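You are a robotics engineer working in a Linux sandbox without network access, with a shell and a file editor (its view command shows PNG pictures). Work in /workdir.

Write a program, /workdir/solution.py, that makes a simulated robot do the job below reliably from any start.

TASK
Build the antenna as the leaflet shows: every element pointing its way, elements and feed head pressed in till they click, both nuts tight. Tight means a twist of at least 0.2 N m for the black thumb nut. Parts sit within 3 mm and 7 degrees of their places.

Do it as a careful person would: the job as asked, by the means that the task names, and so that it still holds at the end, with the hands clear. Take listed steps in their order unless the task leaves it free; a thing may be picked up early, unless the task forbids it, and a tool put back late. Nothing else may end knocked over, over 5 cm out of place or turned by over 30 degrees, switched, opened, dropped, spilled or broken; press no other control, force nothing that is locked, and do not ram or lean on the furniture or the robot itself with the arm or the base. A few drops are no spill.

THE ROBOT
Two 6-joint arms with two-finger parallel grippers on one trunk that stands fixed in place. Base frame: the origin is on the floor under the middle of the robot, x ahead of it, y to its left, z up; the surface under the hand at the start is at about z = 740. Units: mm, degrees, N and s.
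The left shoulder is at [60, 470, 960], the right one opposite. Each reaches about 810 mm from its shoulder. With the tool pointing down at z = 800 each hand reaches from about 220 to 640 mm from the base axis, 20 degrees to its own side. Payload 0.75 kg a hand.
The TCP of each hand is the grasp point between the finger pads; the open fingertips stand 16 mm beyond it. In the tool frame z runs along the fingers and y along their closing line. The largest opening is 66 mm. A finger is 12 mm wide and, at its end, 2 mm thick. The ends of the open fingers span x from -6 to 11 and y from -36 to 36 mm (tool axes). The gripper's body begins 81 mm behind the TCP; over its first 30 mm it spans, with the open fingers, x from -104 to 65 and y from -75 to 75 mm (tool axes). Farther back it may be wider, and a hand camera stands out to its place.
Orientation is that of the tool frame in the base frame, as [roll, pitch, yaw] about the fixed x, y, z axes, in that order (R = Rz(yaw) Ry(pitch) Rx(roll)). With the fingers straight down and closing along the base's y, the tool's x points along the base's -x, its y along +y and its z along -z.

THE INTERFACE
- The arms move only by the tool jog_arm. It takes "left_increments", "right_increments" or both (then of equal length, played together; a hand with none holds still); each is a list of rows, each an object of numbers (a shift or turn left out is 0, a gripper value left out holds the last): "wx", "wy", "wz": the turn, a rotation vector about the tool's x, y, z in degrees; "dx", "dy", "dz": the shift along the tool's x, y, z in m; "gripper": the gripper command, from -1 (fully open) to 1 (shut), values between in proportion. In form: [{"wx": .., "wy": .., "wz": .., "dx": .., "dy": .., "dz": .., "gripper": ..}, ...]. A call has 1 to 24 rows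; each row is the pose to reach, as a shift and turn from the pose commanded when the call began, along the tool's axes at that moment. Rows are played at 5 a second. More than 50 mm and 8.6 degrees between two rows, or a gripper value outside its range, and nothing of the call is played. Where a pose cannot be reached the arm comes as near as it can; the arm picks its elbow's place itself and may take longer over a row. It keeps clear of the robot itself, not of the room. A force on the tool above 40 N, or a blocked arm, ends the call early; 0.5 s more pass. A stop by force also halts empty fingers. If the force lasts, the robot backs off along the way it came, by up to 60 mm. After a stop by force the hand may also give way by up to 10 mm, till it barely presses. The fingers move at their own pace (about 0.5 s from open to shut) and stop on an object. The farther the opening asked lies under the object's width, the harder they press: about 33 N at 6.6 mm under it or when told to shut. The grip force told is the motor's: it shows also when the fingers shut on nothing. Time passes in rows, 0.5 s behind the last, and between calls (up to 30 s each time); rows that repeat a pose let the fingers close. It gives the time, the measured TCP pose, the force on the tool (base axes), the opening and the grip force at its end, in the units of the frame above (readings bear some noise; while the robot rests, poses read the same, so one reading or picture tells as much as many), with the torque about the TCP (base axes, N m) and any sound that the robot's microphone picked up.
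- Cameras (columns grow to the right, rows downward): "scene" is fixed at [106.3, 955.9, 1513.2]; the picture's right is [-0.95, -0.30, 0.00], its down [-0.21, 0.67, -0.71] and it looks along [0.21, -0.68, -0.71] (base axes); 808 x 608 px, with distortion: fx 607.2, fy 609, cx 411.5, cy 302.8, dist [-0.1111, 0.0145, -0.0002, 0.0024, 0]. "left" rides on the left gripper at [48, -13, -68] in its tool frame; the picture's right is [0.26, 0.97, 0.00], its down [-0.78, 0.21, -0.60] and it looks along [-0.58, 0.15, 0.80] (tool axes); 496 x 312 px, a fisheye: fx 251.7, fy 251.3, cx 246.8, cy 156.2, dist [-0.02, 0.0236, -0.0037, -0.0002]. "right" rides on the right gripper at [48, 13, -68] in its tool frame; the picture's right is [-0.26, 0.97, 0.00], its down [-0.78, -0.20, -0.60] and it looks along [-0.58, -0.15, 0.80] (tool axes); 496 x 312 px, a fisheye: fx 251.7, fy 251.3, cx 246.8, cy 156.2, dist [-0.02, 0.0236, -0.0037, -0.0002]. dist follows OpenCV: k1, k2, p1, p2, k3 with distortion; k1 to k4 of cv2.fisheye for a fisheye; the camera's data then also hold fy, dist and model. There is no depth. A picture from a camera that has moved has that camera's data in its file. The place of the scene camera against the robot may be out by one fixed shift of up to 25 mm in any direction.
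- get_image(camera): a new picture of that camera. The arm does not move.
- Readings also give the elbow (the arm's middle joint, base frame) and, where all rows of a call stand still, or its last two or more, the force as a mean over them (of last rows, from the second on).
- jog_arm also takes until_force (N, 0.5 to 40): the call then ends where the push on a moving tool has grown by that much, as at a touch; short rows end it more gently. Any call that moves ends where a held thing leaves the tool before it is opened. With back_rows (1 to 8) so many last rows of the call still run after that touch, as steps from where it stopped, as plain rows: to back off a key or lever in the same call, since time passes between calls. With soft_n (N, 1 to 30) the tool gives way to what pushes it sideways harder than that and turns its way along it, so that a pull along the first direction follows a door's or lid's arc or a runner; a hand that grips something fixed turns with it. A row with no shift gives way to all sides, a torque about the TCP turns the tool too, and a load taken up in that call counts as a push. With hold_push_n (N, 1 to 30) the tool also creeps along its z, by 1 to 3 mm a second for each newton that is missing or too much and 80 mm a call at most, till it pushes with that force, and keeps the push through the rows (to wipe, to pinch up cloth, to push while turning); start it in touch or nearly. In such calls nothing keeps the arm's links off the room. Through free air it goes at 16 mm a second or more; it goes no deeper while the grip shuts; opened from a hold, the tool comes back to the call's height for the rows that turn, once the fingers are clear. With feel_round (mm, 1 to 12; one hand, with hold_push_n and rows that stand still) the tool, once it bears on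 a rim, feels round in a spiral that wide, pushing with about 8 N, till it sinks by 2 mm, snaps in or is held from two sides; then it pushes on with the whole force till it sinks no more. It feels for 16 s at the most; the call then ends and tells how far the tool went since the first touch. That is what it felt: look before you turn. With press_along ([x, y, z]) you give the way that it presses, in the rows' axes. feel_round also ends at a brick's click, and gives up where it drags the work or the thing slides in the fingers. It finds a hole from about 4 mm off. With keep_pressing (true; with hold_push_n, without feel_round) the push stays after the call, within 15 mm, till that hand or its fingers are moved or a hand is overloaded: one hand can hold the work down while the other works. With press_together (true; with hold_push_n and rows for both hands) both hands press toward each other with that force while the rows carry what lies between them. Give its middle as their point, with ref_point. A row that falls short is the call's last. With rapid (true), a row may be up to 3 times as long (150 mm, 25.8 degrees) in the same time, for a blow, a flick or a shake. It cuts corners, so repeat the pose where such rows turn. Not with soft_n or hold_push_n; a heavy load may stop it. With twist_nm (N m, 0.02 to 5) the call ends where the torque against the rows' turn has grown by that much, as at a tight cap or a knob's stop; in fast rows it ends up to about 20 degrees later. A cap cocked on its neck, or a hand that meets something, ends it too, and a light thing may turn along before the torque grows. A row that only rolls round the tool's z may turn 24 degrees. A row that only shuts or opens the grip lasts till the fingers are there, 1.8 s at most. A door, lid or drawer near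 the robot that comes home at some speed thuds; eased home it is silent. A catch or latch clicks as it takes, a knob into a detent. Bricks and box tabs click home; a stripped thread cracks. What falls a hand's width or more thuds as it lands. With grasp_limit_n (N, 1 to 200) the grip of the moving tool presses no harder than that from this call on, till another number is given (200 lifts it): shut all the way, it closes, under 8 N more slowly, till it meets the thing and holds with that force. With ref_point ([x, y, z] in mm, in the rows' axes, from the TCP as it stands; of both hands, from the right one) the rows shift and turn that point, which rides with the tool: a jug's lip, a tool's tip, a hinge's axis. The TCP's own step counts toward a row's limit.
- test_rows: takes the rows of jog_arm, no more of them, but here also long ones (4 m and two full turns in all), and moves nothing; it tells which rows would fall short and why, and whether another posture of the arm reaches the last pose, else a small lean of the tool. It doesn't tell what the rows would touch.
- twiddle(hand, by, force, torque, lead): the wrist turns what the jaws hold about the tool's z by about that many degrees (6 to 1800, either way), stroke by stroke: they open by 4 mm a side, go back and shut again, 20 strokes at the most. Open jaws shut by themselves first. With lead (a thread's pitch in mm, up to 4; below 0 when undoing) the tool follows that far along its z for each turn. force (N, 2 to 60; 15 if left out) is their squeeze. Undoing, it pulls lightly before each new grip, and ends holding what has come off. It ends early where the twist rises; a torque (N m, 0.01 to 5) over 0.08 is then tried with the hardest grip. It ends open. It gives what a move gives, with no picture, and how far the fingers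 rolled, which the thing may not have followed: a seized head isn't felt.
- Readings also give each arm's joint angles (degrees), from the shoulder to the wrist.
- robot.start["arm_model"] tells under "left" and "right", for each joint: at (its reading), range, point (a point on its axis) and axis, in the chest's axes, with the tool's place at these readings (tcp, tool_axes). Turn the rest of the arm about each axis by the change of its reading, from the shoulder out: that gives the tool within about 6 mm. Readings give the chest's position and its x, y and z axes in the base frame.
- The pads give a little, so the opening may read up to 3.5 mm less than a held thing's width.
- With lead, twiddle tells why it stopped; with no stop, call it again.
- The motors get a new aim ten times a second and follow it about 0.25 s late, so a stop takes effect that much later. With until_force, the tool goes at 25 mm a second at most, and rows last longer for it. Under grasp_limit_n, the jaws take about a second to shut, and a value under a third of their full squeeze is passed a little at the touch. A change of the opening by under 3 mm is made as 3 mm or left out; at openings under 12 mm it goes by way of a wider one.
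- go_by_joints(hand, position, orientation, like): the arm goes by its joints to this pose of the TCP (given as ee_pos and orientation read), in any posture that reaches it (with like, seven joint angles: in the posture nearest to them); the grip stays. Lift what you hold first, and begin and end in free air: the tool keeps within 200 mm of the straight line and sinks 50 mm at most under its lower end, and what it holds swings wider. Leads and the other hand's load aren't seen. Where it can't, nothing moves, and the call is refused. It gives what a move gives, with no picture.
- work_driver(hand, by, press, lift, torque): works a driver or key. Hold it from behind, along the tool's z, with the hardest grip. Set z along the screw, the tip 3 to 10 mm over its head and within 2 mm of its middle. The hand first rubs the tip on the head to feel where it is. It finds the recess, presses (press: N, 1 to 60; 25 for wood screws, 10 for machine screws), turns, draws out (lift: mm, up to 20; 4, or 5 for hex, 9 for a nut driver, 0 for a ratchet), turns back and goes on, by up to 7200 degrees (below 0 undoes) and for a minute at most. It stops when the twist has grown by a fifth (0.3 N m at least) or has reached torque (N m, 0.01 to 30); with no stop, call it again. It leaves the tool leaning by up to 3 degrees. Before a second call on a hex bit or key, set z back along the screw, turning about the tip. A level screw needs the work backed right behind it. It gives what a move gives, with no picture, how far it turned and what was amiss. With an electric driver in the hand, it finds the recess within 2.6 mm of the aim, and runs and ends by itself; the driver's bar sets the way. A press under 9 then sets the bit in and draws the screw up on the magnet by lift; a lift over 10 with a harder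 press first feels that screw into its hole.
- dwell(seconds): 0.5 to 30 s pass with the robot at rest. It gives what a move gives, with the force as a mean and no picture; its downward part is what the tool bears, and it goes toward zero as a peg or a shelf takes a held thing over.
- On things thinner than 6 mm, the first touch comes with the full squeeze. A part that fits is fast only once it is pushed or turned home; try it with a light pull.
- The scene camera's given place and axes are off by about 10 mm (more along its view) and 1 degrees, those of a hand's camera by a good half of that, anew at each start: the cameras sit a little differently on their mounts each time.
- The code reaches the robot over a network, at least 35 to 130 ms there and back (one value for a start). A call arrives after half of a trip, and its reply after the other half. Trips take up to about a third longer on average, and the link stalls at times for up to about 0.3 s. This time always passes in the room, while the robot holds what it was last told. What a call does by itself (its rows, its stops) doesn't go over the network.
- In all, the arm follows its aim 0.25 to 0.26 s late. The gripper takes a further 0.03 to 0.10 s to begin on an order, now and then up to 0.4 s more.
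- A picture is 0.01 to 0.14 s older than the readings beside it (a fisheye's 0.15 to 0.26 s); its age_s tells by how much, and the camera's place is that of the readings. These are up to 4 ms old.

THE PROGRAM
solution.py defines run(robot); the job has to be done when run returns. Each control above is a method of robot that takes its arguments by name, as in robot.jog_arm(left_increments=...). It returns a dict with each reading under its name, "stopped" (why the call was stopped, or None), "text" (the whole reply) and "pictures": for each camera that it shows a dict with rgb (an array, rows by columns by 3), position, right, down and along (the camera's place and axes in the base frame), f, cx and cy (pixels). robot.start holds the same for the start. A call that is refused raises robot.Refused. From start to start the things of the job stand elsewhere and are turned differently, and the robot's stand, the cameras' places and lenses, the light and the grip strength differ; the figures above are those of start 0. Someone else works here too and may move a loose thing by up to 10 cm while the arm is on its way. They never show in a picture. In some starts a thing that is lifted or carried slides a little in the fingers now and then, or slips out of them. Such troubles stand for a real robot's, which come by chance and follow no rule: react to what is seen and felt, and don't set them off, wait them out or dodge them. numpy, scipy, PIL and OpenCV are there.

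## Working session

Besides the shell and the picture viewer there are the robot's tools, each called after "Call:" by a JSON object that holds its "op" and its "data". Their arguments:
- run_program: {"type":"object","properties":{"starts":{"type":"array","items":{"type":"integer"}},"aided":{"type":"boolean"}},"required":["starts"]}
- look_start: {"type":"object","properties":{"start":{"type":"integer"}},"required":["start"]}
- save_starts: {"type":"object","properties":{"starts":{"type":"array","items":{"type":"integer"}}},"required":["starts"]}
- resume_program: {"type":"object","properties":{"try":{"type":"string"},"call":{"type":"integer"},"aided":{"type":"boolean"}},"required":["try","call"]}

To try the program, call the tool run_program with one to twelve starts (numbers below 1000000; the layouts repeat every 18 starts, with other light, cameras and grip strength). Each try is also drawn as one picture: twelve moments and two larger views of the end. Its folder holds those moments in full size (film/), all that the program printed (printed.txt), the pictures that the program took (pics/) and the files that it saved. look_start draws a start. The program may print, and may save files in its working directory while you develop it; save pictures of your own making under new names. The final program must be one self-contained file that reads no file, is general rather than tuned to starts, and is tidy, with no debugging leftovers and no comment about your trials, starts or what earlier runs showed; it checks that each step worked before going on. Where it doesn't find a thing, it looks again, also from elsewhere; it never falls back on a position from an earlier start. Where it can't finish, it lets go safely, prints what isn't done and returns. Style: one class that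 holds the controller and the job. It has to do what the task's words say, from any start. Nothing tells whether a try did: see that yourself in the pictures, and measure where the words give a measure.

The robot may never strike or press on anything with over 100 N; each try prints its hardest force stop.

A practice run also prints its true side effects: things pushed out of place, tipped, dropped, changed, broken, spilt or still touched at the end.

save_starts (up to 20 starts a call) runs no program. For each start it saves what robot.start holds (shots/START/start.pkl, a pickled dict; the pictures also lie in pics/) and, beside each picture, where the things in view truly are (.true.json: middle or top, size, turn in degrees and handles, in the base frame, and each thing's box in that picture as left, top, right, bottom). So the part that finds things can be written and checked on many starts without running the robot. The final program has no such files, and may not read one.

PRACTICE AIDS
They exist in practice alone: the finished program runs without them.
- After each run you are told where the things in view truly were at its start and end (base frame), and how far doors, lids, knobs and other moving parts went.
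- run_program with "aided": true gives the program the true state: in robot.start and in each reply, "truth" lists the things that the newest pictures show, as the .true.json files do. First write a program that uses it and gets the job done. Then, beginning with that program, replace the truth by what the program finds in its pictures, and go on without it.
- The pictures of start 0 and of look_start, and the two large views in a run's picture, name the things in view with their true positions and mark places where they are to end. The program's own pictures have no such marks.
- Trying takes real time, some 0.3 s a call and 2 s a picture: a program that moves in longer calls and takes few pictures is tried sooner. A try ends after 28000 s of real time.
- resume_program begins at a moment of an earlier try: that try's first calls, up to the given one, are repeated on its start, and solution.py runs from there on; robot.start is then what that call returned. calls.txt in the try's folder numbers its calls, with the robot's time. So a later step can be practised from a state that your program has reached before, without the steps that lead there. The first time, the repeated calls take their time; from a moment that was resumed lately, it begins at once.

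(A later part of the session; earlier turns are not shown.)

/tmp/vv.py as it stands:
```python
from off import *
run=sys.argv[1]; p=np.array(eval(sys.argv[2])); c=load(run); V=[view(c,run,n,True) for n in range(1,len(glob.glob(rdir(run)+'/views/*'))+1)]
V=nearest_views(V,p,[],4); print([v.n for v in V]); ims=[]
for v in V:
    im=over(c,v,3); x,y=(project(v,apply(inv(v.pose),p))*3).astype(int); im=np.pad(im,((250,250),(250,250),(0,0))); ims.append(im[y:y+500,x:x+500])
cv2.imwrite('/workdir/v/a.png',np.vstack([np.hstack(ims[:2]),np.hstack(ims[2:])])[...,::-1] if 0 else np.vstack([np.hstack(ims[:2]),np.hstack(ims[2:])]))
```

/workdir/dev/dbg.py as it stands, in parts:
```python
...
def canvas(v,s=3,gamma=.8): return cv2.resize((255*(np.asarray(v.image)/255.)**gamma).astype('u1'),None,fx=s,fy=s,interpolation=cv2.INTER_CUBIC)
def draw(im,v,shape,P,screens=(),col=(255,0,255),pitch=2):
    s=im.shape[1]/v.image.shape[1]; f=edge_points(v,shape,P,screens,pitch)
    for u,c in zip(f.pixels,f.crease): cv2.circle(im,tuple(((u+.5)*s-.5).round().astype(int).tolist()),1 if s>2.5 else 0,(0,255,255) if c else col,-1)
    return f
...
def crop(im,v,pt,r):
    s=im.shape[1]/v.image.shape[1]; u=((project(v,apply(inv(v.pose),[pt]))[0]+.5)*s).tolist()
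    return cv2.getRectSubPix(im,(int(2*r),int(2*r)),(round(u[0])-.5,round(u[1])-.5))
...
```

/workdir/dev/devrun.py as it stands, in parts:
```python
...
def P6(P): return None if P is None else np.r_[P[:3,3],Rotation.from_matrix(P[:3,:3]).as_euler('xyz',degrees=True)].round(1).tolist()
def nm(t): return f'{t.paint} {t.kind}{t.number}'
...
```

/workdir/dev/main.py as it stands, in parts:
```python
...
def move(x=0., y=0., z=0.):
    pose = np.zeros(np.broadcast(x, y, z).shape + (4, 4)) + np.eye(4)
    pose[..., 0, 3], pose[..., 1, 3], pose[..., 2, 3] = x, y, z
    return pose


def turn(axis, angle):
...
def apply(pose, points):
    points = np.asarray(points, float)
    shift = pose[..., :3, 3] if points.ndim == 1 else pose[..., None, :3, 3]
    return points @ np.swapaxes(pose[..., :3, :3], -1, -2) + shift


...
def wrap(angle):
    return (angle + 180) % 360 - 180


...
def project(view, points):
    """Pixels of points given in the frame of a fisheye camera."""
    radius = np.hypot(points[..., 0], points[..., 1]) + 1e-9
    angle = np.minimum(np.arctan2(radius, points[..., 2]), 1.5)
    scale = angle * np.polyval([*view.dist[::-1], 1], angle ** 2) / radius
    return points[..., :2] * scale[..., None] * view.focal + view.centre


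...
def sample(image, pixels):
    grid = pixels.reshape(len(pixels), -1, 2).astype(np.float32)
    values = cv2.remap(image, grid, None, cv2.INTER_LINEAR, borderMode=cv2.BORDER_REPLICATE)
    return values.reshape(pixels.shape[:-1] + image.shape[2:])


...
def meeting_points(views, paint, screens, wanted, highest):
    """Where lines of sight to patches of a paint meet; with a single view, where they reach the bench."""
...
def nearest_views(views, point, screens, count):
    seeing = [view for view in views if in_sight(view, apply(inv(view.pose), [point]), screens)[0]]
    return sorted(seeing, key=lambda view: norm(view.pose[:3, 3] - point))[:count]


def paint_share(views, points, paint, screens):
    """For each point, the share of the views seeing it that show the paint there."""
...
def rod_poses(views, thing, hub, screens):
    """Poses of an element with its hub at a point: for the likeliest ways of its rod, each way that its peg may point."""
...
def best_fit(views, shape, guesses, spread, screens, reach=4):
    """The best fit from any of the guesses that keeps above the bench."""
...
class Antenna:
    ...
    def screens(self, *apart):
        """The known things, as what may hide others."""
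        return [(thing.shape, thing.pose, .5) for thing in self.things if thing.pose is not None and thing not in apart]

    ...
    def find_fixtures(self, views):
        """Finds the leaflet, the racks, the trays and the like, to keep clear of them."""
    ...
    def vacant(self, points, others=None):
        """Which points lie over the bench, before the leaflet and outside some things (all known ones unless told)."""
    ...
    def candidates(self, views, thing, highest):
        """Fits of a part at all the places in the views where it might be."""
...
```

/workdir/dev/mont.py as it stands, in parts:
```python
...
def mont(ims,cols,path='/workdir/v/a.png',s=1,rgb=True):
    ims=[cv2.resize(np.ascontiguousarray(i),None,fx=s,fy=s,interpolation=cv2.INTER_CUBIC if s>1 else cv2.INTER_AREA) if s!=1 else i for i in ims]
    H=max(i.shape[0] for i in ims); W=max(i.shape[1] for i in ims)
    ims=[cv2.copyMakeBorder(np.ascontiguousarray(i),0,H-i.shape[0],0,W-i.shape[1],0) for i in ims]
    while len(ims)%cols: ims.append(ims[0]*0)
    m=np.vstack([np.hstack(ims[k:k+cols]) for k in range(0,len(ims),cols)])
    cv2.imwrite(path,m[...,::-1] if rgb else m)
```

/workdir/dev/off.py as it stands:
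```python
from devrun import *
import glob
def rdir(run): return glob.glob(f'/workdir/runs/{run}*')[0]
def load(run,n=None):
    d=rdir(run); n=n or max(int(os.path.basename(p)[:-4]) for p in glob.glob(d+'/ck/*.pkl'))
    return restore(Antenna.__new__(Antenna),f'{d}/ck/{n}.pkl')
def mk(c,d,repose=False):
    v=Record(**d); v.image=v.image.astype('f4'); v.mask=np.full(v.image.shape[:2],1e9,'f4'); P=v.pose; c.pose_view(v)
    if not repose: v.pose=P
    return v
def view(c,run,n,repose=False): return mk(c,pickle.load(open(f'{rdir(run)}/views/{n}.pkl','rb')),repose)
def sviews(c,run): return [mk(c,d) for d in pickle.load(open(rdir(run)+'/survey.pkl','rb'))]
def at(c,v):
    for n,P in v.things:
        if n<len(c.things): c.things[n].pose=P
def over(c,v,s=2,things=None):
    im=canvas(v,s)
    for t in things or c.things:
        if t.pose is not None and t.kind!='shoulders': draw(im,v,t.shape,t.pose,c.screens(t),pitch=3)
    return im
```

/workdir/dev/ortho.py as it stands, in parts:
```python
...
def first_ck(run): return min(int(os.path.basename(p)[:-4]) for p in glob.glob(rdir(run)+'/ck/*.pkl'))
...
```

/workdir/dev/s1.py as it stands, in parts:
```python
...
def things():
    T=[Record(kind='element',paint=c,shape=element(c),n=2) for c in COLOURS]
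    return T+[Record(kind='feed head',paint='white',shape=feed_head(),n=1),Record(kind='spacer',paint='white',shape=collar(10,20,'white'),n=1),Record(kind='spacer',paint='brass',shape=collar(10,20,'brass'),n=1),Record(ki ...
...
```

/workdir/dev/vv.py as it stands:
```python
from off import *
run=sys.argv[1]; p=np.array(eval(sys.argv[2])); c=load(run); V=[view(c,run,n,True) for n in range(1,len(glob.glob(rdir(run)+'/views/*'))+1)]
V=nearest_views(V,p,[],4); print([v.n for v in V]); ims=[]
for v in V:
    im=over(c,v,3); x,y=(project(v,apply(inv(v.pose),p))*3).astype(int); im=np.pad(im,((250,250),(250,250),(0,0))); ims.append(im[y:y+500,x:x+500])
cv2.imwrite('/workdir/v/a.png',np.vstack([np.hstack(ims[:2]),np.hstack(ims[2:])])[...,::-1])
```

View /workdir/v/a.png

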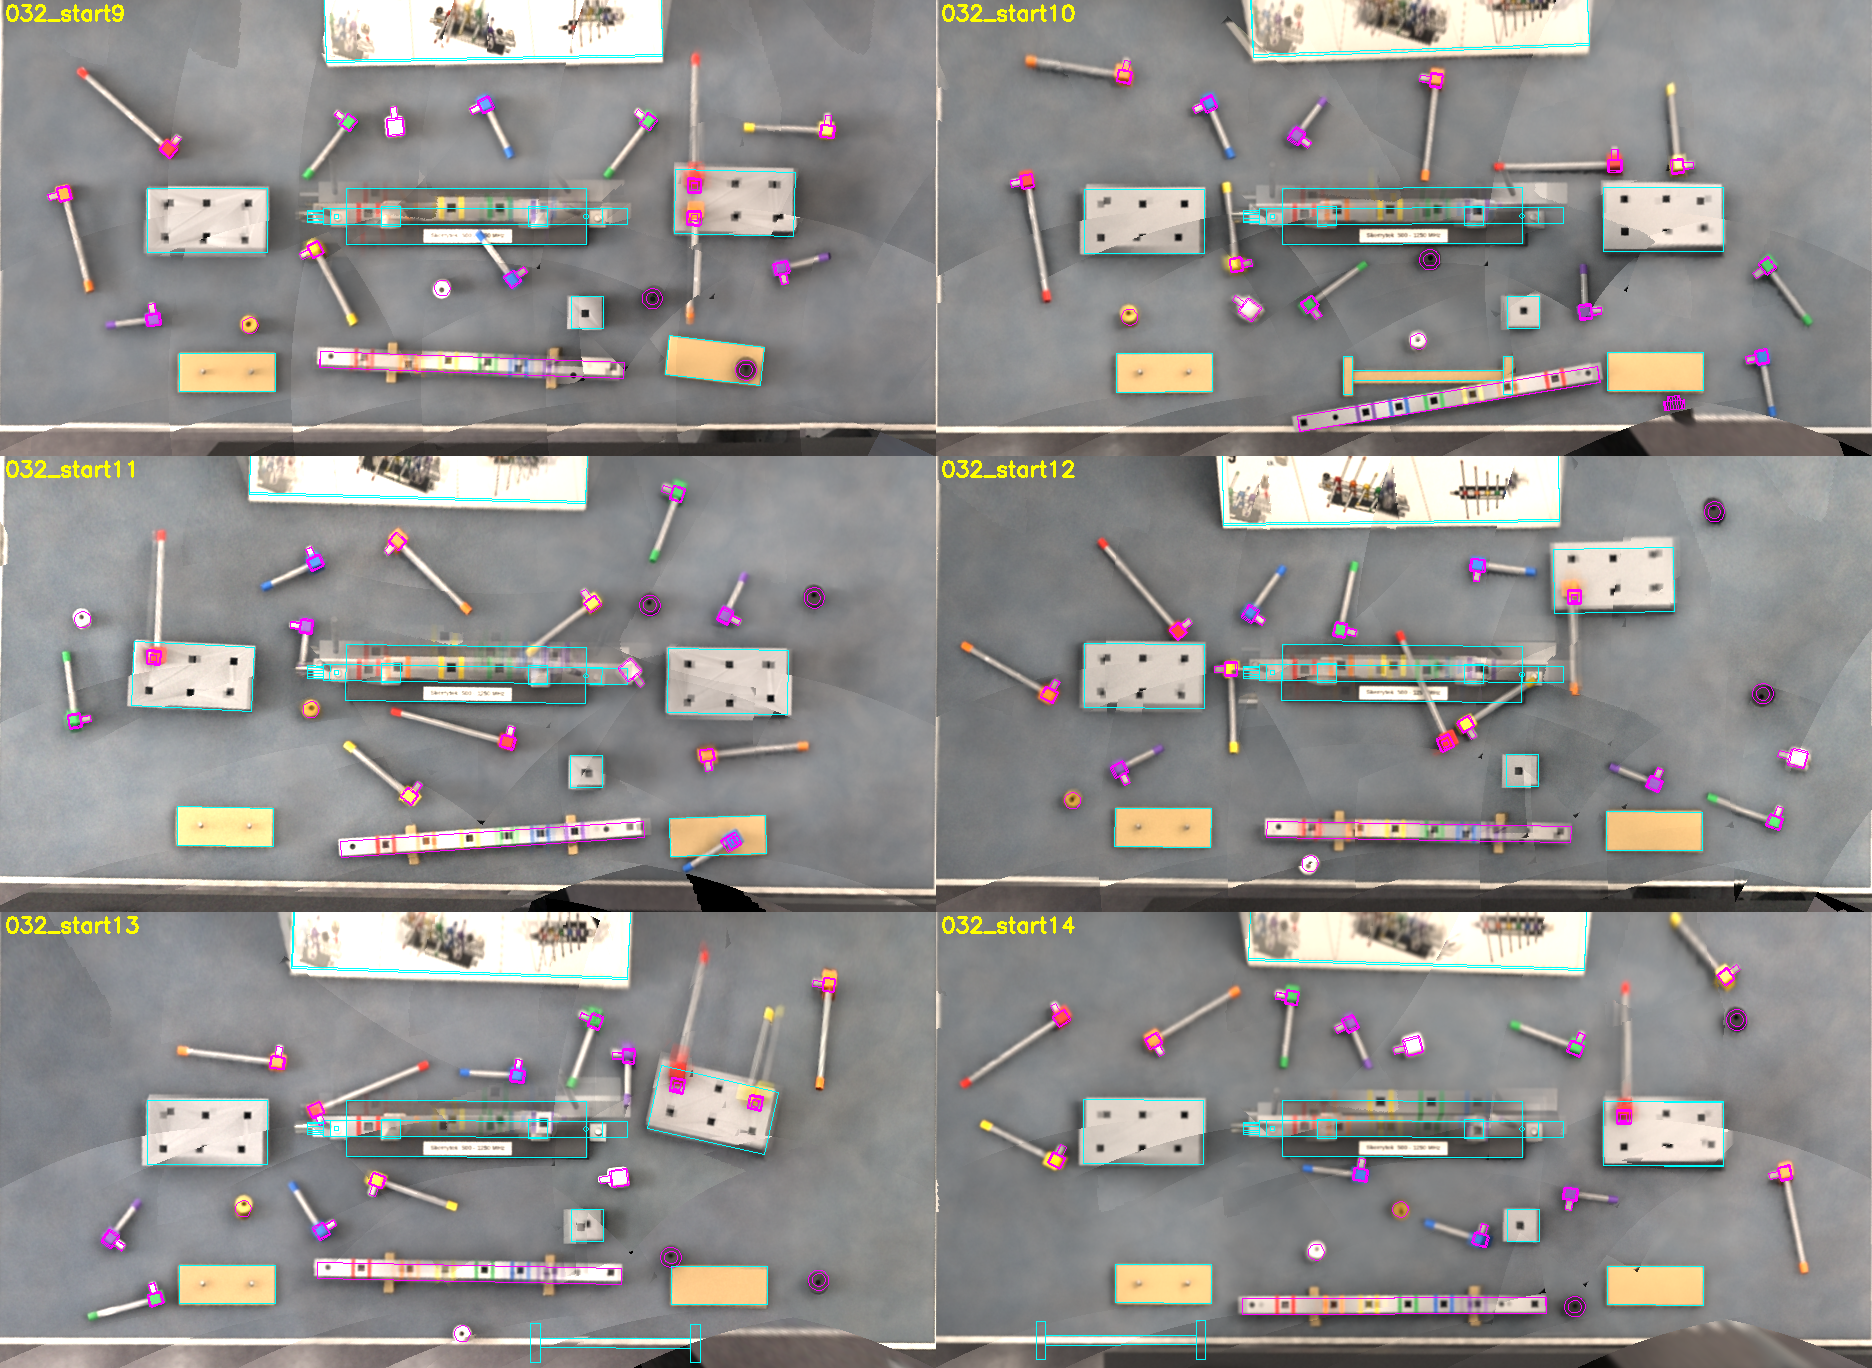

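```bash
cd /workdir/dev; export OMP_NUM_THREADS=1 OPENBLAS_NUM_THREADS=1; python3 ortho.py 032_start{4,15,16,17}; cp ../v/a.png ../v/b.png; python3 vv.py 032_start10 "(274,12,750)"; python3 -c "
from off import *
c=load('032_start4'); print([(nm(t),P6(t.pose)) for t in c.things if t.paint in('yellow','brass')])"
```

```text
[27, 6]
[('yellow element6', [543.9, 250.6, 750.9, -90.0, 4.0, 49.0]), ('yellow element7', [190.1, 458.1, 748.9, -90.0, 1.8, 150.9]), ('brass spacer14', [459.0, -172.6, 772.2, 83.8, -0.0, 92.9])]Traceback (most recent call last):
  File "/workdir/dev/vv.py", line 6, in <module>
    cv2.imwrite('/workdir/v/a.png',np.vstack([np.hstack(ims[:2]),np.hstack(ims[2:])])[...,::-1])
                                                                 ~~~~~~~~~^^^^^^^^^
    return _nx.concatenate(arrs, 1, dtype=dtype, casting=casting)
           ~~~~~~~~~~~~~~~^^^^^^^^^^^^^^^^^^^^^^^^^^^^^^^^^^^^^^^
ValueError: need at least one array to concatenate
```

View /workdir/v/b.png

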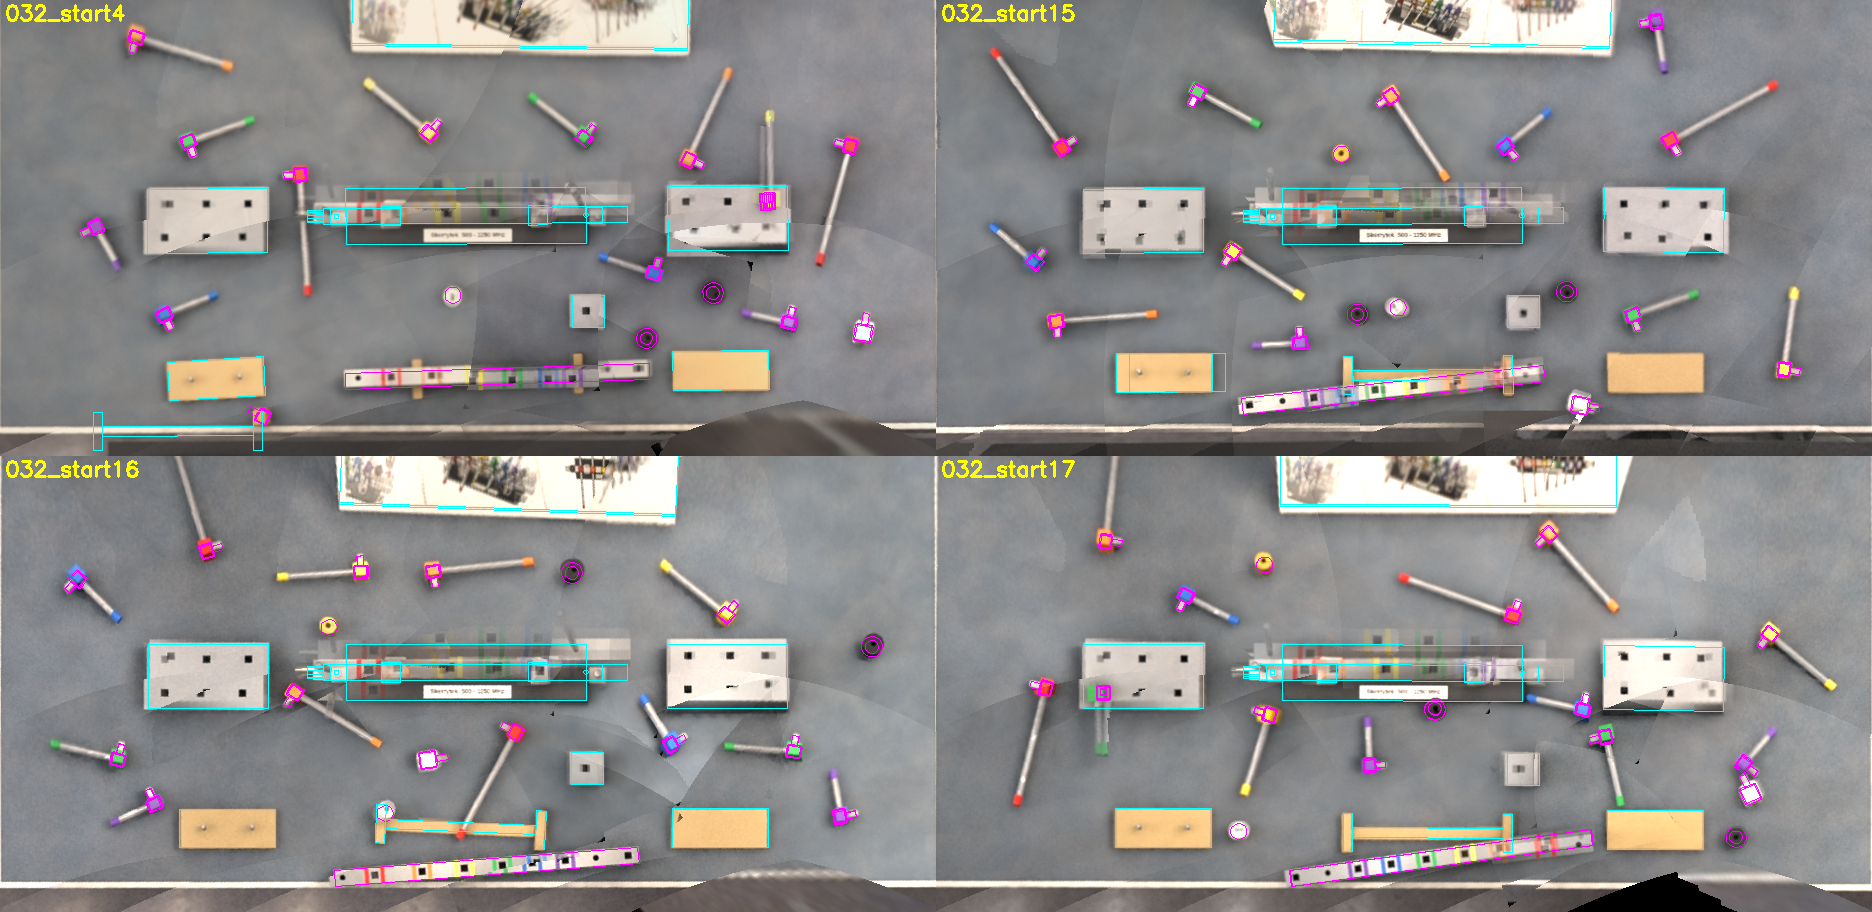

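View /workdir/v/a.png

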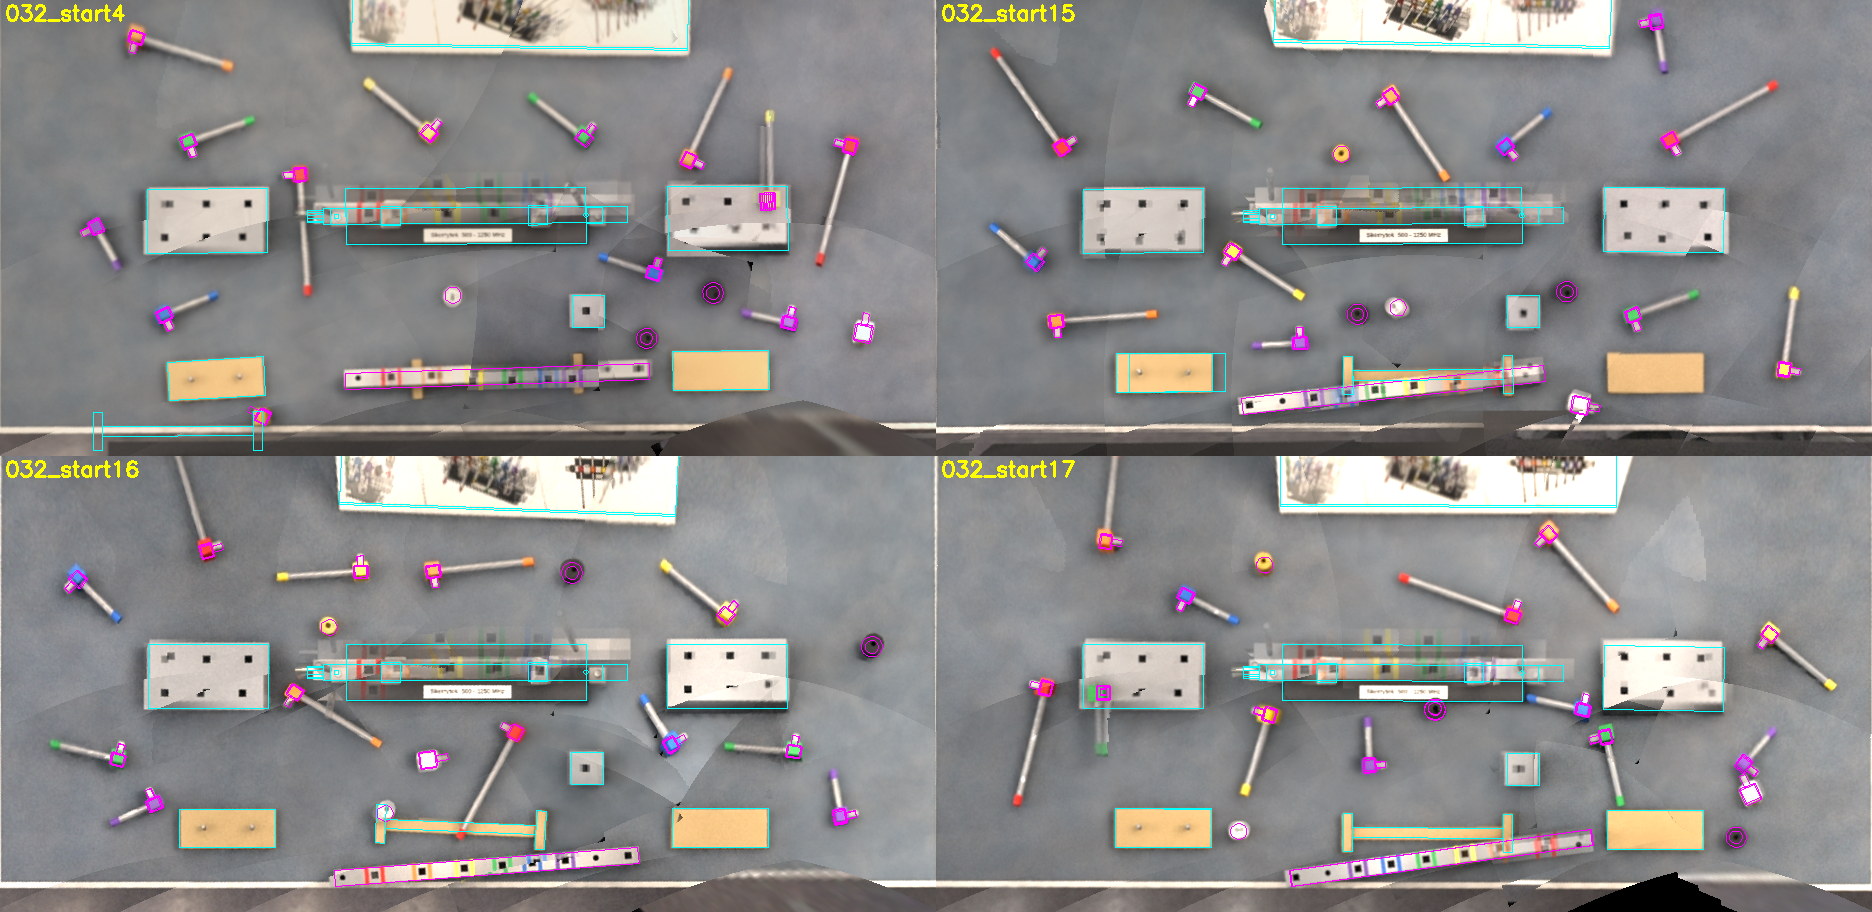

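```bash
cd /workdir/dev; export OMP_NUM_THREADS=1 OPENBLAS_NUM_THREADS=1; cat > sur.py <<'EOF'
from ortho import *
def fresh(run):
    c=load(run,first_ck(run)); V=[view(c,run,n,True) for n in range(1,c.nv+1)]
    for t in c.things:
        if t.loose: t.pose=None
    del c.things[20:]; return c,V
if __name__=='__main__':
    c,V=fresh(sys.argv[1]); V=V[:30]; c.find_fixtures(V)
    print([(t.kind,P6(t.pose)[:2]) for t in c.things[23:]])
    for k in map(int,sys.argv[2:]):
        t=c.things[k]
        for r in c.candidates(V,t,62): print(nm(t),P6(r.pose),'%.2f/%d'%(r.score,r.count),c.vacant(apply(r.pose,(7,0,0))))
EOF
python3 sur.py 032_start4 6 14; python3 sur.py 032_start10 17
sed -i 's/^cv2.imwrite.*/ims+=[0*ims[0]]*(4-len(ims)); cv2.imwrite("\/workdir\/v\/a.png",np.vstack([np.hstack(ims[:2]),np.hstack(ims[2:])])[...,::-1])/' vv.py;  python3 vv.py 032_start10 "(274,12,750)"
```

```text
[('rack', [437.5, -123.0]), ('rack', [434.6, 527.4]), ('holder', [321.9, 51.7]), ('tray', [247.8, -114.2]), ('tray', [237.6, 516.6]), ('rest', [171.7, 564.4])]
yellow element6 [544.0, 250.5, 750.7, -86.8, 3.7, 49.1] 0.86/263 True
yellow element6 [458.7, -173.6, 772.2, -45.9, 7.2, 116.3] 0.28/175 True
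yellow element6 [190.1, 459.0, 751.1, -48.2, -0.2, 150.3] 0.51/73 True
brass spacer14 [545.6, 251.0, 747.0, 80.4, -0.3, 138.3] 0.58/138 True
brass spacer14 [510.8, -73.4, 752.3, 88.3, -0.4, 63.3] 0.46/156 True
brass spacer14 [190.5, 459.4, 749.4, 87.0, 1.1, 88.4] 0.85/125 False
brass spacer14 [459.1, -172.2, 770.6, 85.4, 0.1, 96.5] 0.55/97 True
brass spacer14 [659.8, 616.3, 751.1, 91.4, -0.1, 102.3] 0.54/124 True
[('rack', [503.4, 24.9]), ('rack', [501.3, 674.2]), ('holder', [387.6, 199.7]), ('tray', [313.3, 35.2]), ('tray', [311.6, 648.9]), ('rest', [308.2, 319.5])]
black nut17 [453.2, 317.2, 748.0, 0.3, 0.1, 0.1] 0.82/135 True
black nut17 [557.1, 89.4, 748.7, 85.3, -0.2, -20.6] 0.37/103 True
black nut17 [460.2, 75.9, 750.3, 95.1, 0.3, -85.4] 0.24/135 False
black nut17 [441.0, 10.9, 783.4, 89.7, 0.1, -57.1] 0.27/132 True
black nut17 [457.5, 643.8, 756.9, 90.2, 0.3, 79.2] 0.22/111 False
black nut17 [490.7, 571.0, 764.8, 106.0, -0.8, 4.9] 0.32/157 True
black nut17 [486.3, 533.9, 757.1, 1.1, -2.0, -0.0] 0.17/144 True
black nut17 [274.3, 11.6, 752.3, 90.5, -0.7, -84.8] 0.68/80 True
[27, 6]
```

View /workdir/v/a.png

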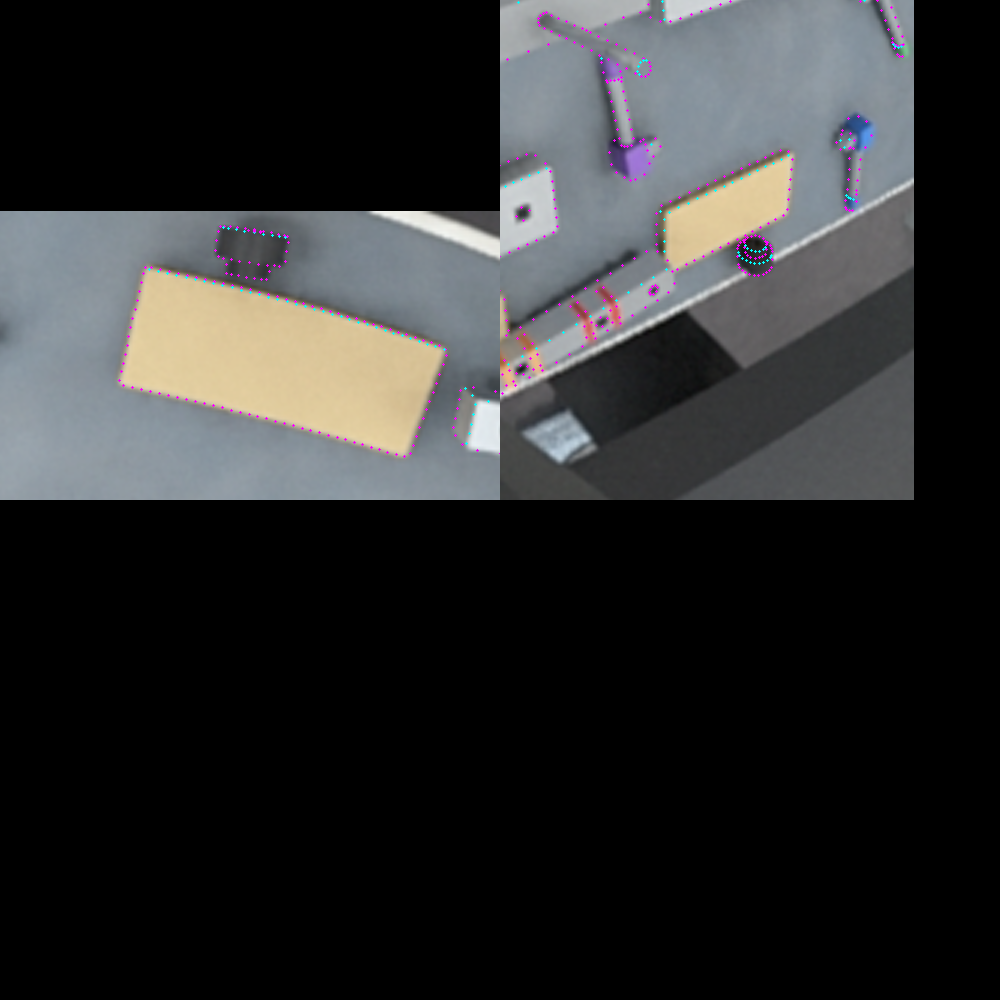

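```bash
cd /workdir/dev; export OMP_NUM_THREADS=1 OPENBLAS_NUM_THREADS=1; cat > x.py <<'EOF'
from sur import *
c,V=fresh('032_start4'); c.find_fixtures(V); t=c.things[6]; S=c.screens()
pts=meeting_points(V,'yellow',[(o.shape,o.pose,1.5) for o in c.things if o.pose is not None and o.paint=='many'],c.vacant,62); print(np.array(pts))
p=min(pts,key=lambda p:norm(p-(459,-173,772))); N=nearest_views(V,p,S,4); print([v.n for v in N])
G=rod_poses(N,t,p,S); print([P6(g) for g in G[::8]])
for pitch in (0,3,6):
  for yaw in (-4,-2,0,2):
    P=move(*p)@turn('z',yaw)@turn('y',pitch); print(pitch,yaw,paint_share(N,apply(P,np.linspace([18,0,0],[87,0,0],4)),'metal',S),paint_share(N,apply(P,[[98,0,0]]),'yellow',S))
r=best_fit(N,t.shape,move(*p)@turn('y',3)@t.alike,[5,5,5,8,8,8],S); print(P6(r.pose),r.score,r.count)
ims=[]
for v in N:
    im=canvas(v,3); draw(im,v,t.shape,r.pose,S); ims.append(crop(im,v,apply(r.pose,(50,0,0)),200))
mont(ims,4)
EOF
python3 x.py
```

```text
[[ 539.7   247.49  749.  ]
 [ 458.15 -171.16  767.  ]
 [ 189.76  457.79  752.  ]]
[28, 29, 25, 10]
[[458.1, -171.2, 767.0, 0.0, 3.0, 82.0], [458.1, -171.2, 767.0, 0.0, 3.0, 98.0], [458.1, -171.2, 767.0, -0.0, 3.0, 114.0], [458.1, -171.2, 767.0, 0.0, -48.0, 118.0]]
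0 -4 [0.95 0.95 0.65 0.49] [0.04]
0 -2 [0.65 0.95 0.95 0.93] [0.04]
0 0 [0.65 0.95 0.95 0.95] [0.04]
0 2 [0.65 0.95 0.95 0.65] [0.04]
3 -4 [0.65 0.95 0.65 0.65] [0.04]
3 -2 [0.65 0.95 0.95 0.95] [0.04]
3 0 [0.65 0.95 0.95 0.95] [0.04]
3 2 [0.65 0.65 0.34 0.34] [0.04]
6 -4 [0.65 0.95 0.65 0.65] [0.03]
6 -2 [0.65 0.95 0.95 0.65] [0.04]
6 0 [0.65 0.65 0.65 0.65] [0.04]
6 2 [0.65 0.34 0.34 0.34] [0.04]
[458.4, -172.4, 773.4, 1.2, 4.0, 0.3] 0.8259793489578356 225
```

View /workdir/v/a.png

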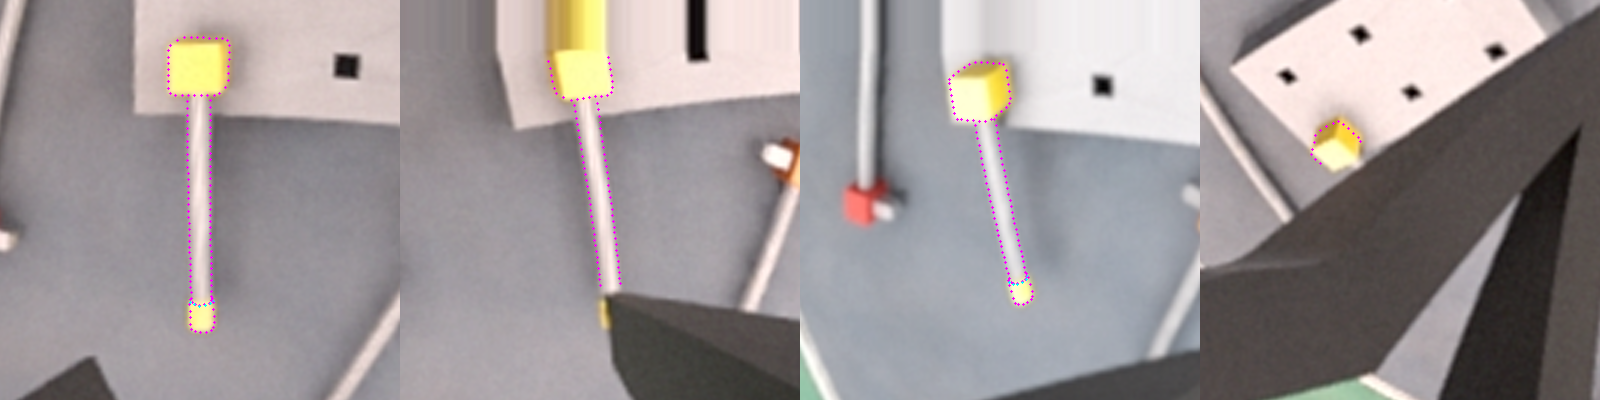

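```bash
cd /workdir/dev; export OMP_NUM_THREADS=1 OPENBLAS_NUM_THREADS=1; cat > x.py <<'EOF'
from sur import *
from collections import defaultdict
D=defaultdict(list)
for run in [f'028_start{k}' for k in (0,1,2,3,5,6,7,8)]+[f'032_start{k}' for k in range(9,18)]:
    c=load(run,first_ck(run)); V=[view(c,run,n,True) for n in range(1,c.nv+1)]
    for t in c.things:
        if t.pose is None or t.kind not in('element','spacer','tray','nut'): continue
        S=c.screens(t); pts=[(t.shape.middle*[0,0,0] if t.kind!='tray' else (10,30,0),t.paint+('_s' if t.kind=='spacer' else ''))]
        if t.kind=='element': pts+=[((t.shape.corners[:,0].max()-6,0,0),t.paint+'_cap'),((35,0,0),'rod')]
        for p,name in pts:
            p=apply(t.pose,p)+(0,0,0)
            for v in nearest_views(V,p,S,4):
                col=sample(v.image,project(v,apply(inv(v.pose),[p])))[0]; g=(col*v.gain*[.88,1,1.14]).astype('f4')
                D[name].append(cv2.cvtColor(g.reshape(1,1,3),cv2.COLOR_RGB2HSV).ravel())
for k in sorted(D):
    a=np.array(D[k]); h=HUES.get(k.split('_')[0],0); a[:,0]=wrap(a[:,0]-h)+h
    print('%-11s'%k,len(a),'h',np.percentile(a[:,0],(2,10,50,90,98)).round(),'s',np.percentile(a[:,1],(2,10,50,90)),'v',np.percentile(a[:,2],(2,10,50,90)))
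EOF
python3 x.py
```

```text
black       132 h [-157. -152. -141. -125.   36.] s [0.02 0.07 0.12 0.17] v [0.04 0.18 0.51 0.63]
blue        135 h [217. 217. 219. 220. 220.] s [0.6  0.69 0.73 0.78] v [0.9  1.32 2.08 2.37]
blue_cap    128 h [217. 218. 219. 220. 221.] s [0.52 0.67 0.73 0.75] v [1.36 1.64 1.96 2.28]
brass_s     68 h [25. 43. 45. 49. 60.] s [0.39 0.54 0.58 0.71] v [0.23 0.83 1.42 1.96]
green       134 h [135. 137. 139. 140. 141.] s [0.54 0.57 0.62 0.67] v [0.83 1.04 1.66 1.91]
green_cap   135 h [137. 138. 139. 142. 150.] s [0.35 0.51 0.61 0.64] v [0.92 1.27 1.54 1.82]
orange      134 h [23. 26. 29. 33. 35.] s [0.45 0.5  0.64 0.78] v [1.13 1.56 2.04 2.37]
orange_cap  133 h [21. 25. 28. 32. 34.] s [0.31 0.49 0.67 0.77] v [1.61 1.84 2.06 2.36]
purple      136 h [254. 255. 257. 259. 259.] s [0.46 0.49 0.54 0.57] v [0.82 1.09 1.79 2.01]
purple_cap  136 h [240. 254. 257. 258. 259.] s [0.26 0.44 0.53 0.55] v [1.03 1.37 1.71 1.9 ]
red         135 h [-1.  0.  1.  2.  3.] s [0.6  0.64 0.71 0.78] v [0.95 1.38 1.99 2.24]
red_cap     136 h [-26.  -6.   0.   2.   2.] s [0.17 0.38 0.66 0.73] v [1.44 1.53 1.81 2.06]
rod         807 h [-154. -151. -147. -143. -139.] s [0.07 0.1  0.13 0.16] v [1.3  1.46 1.73 2.02]
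white_s     68 h [-158. -156. -147. -136.   33.] s [0.04 0.06 0.1  0.16] v [0.24 0.96 2.12 2.57]
wood        128 h [39. 40. 42. 45. 46.] s [0.26 0.27 0.29 0.31] v [1.48 1.59 1.73 1.91]
yellow      136 h [51. 53. 60. 71. 75.] s [0.26 0.36 0.59 0.79] v [1.14 1.69 2.09 2.43]
yellow_cap  132 h [51. 52. 58. 69. 74.] s [0.19 0.36 0.64 0.81] v [1.42 1.76 2.07 2.39]
```

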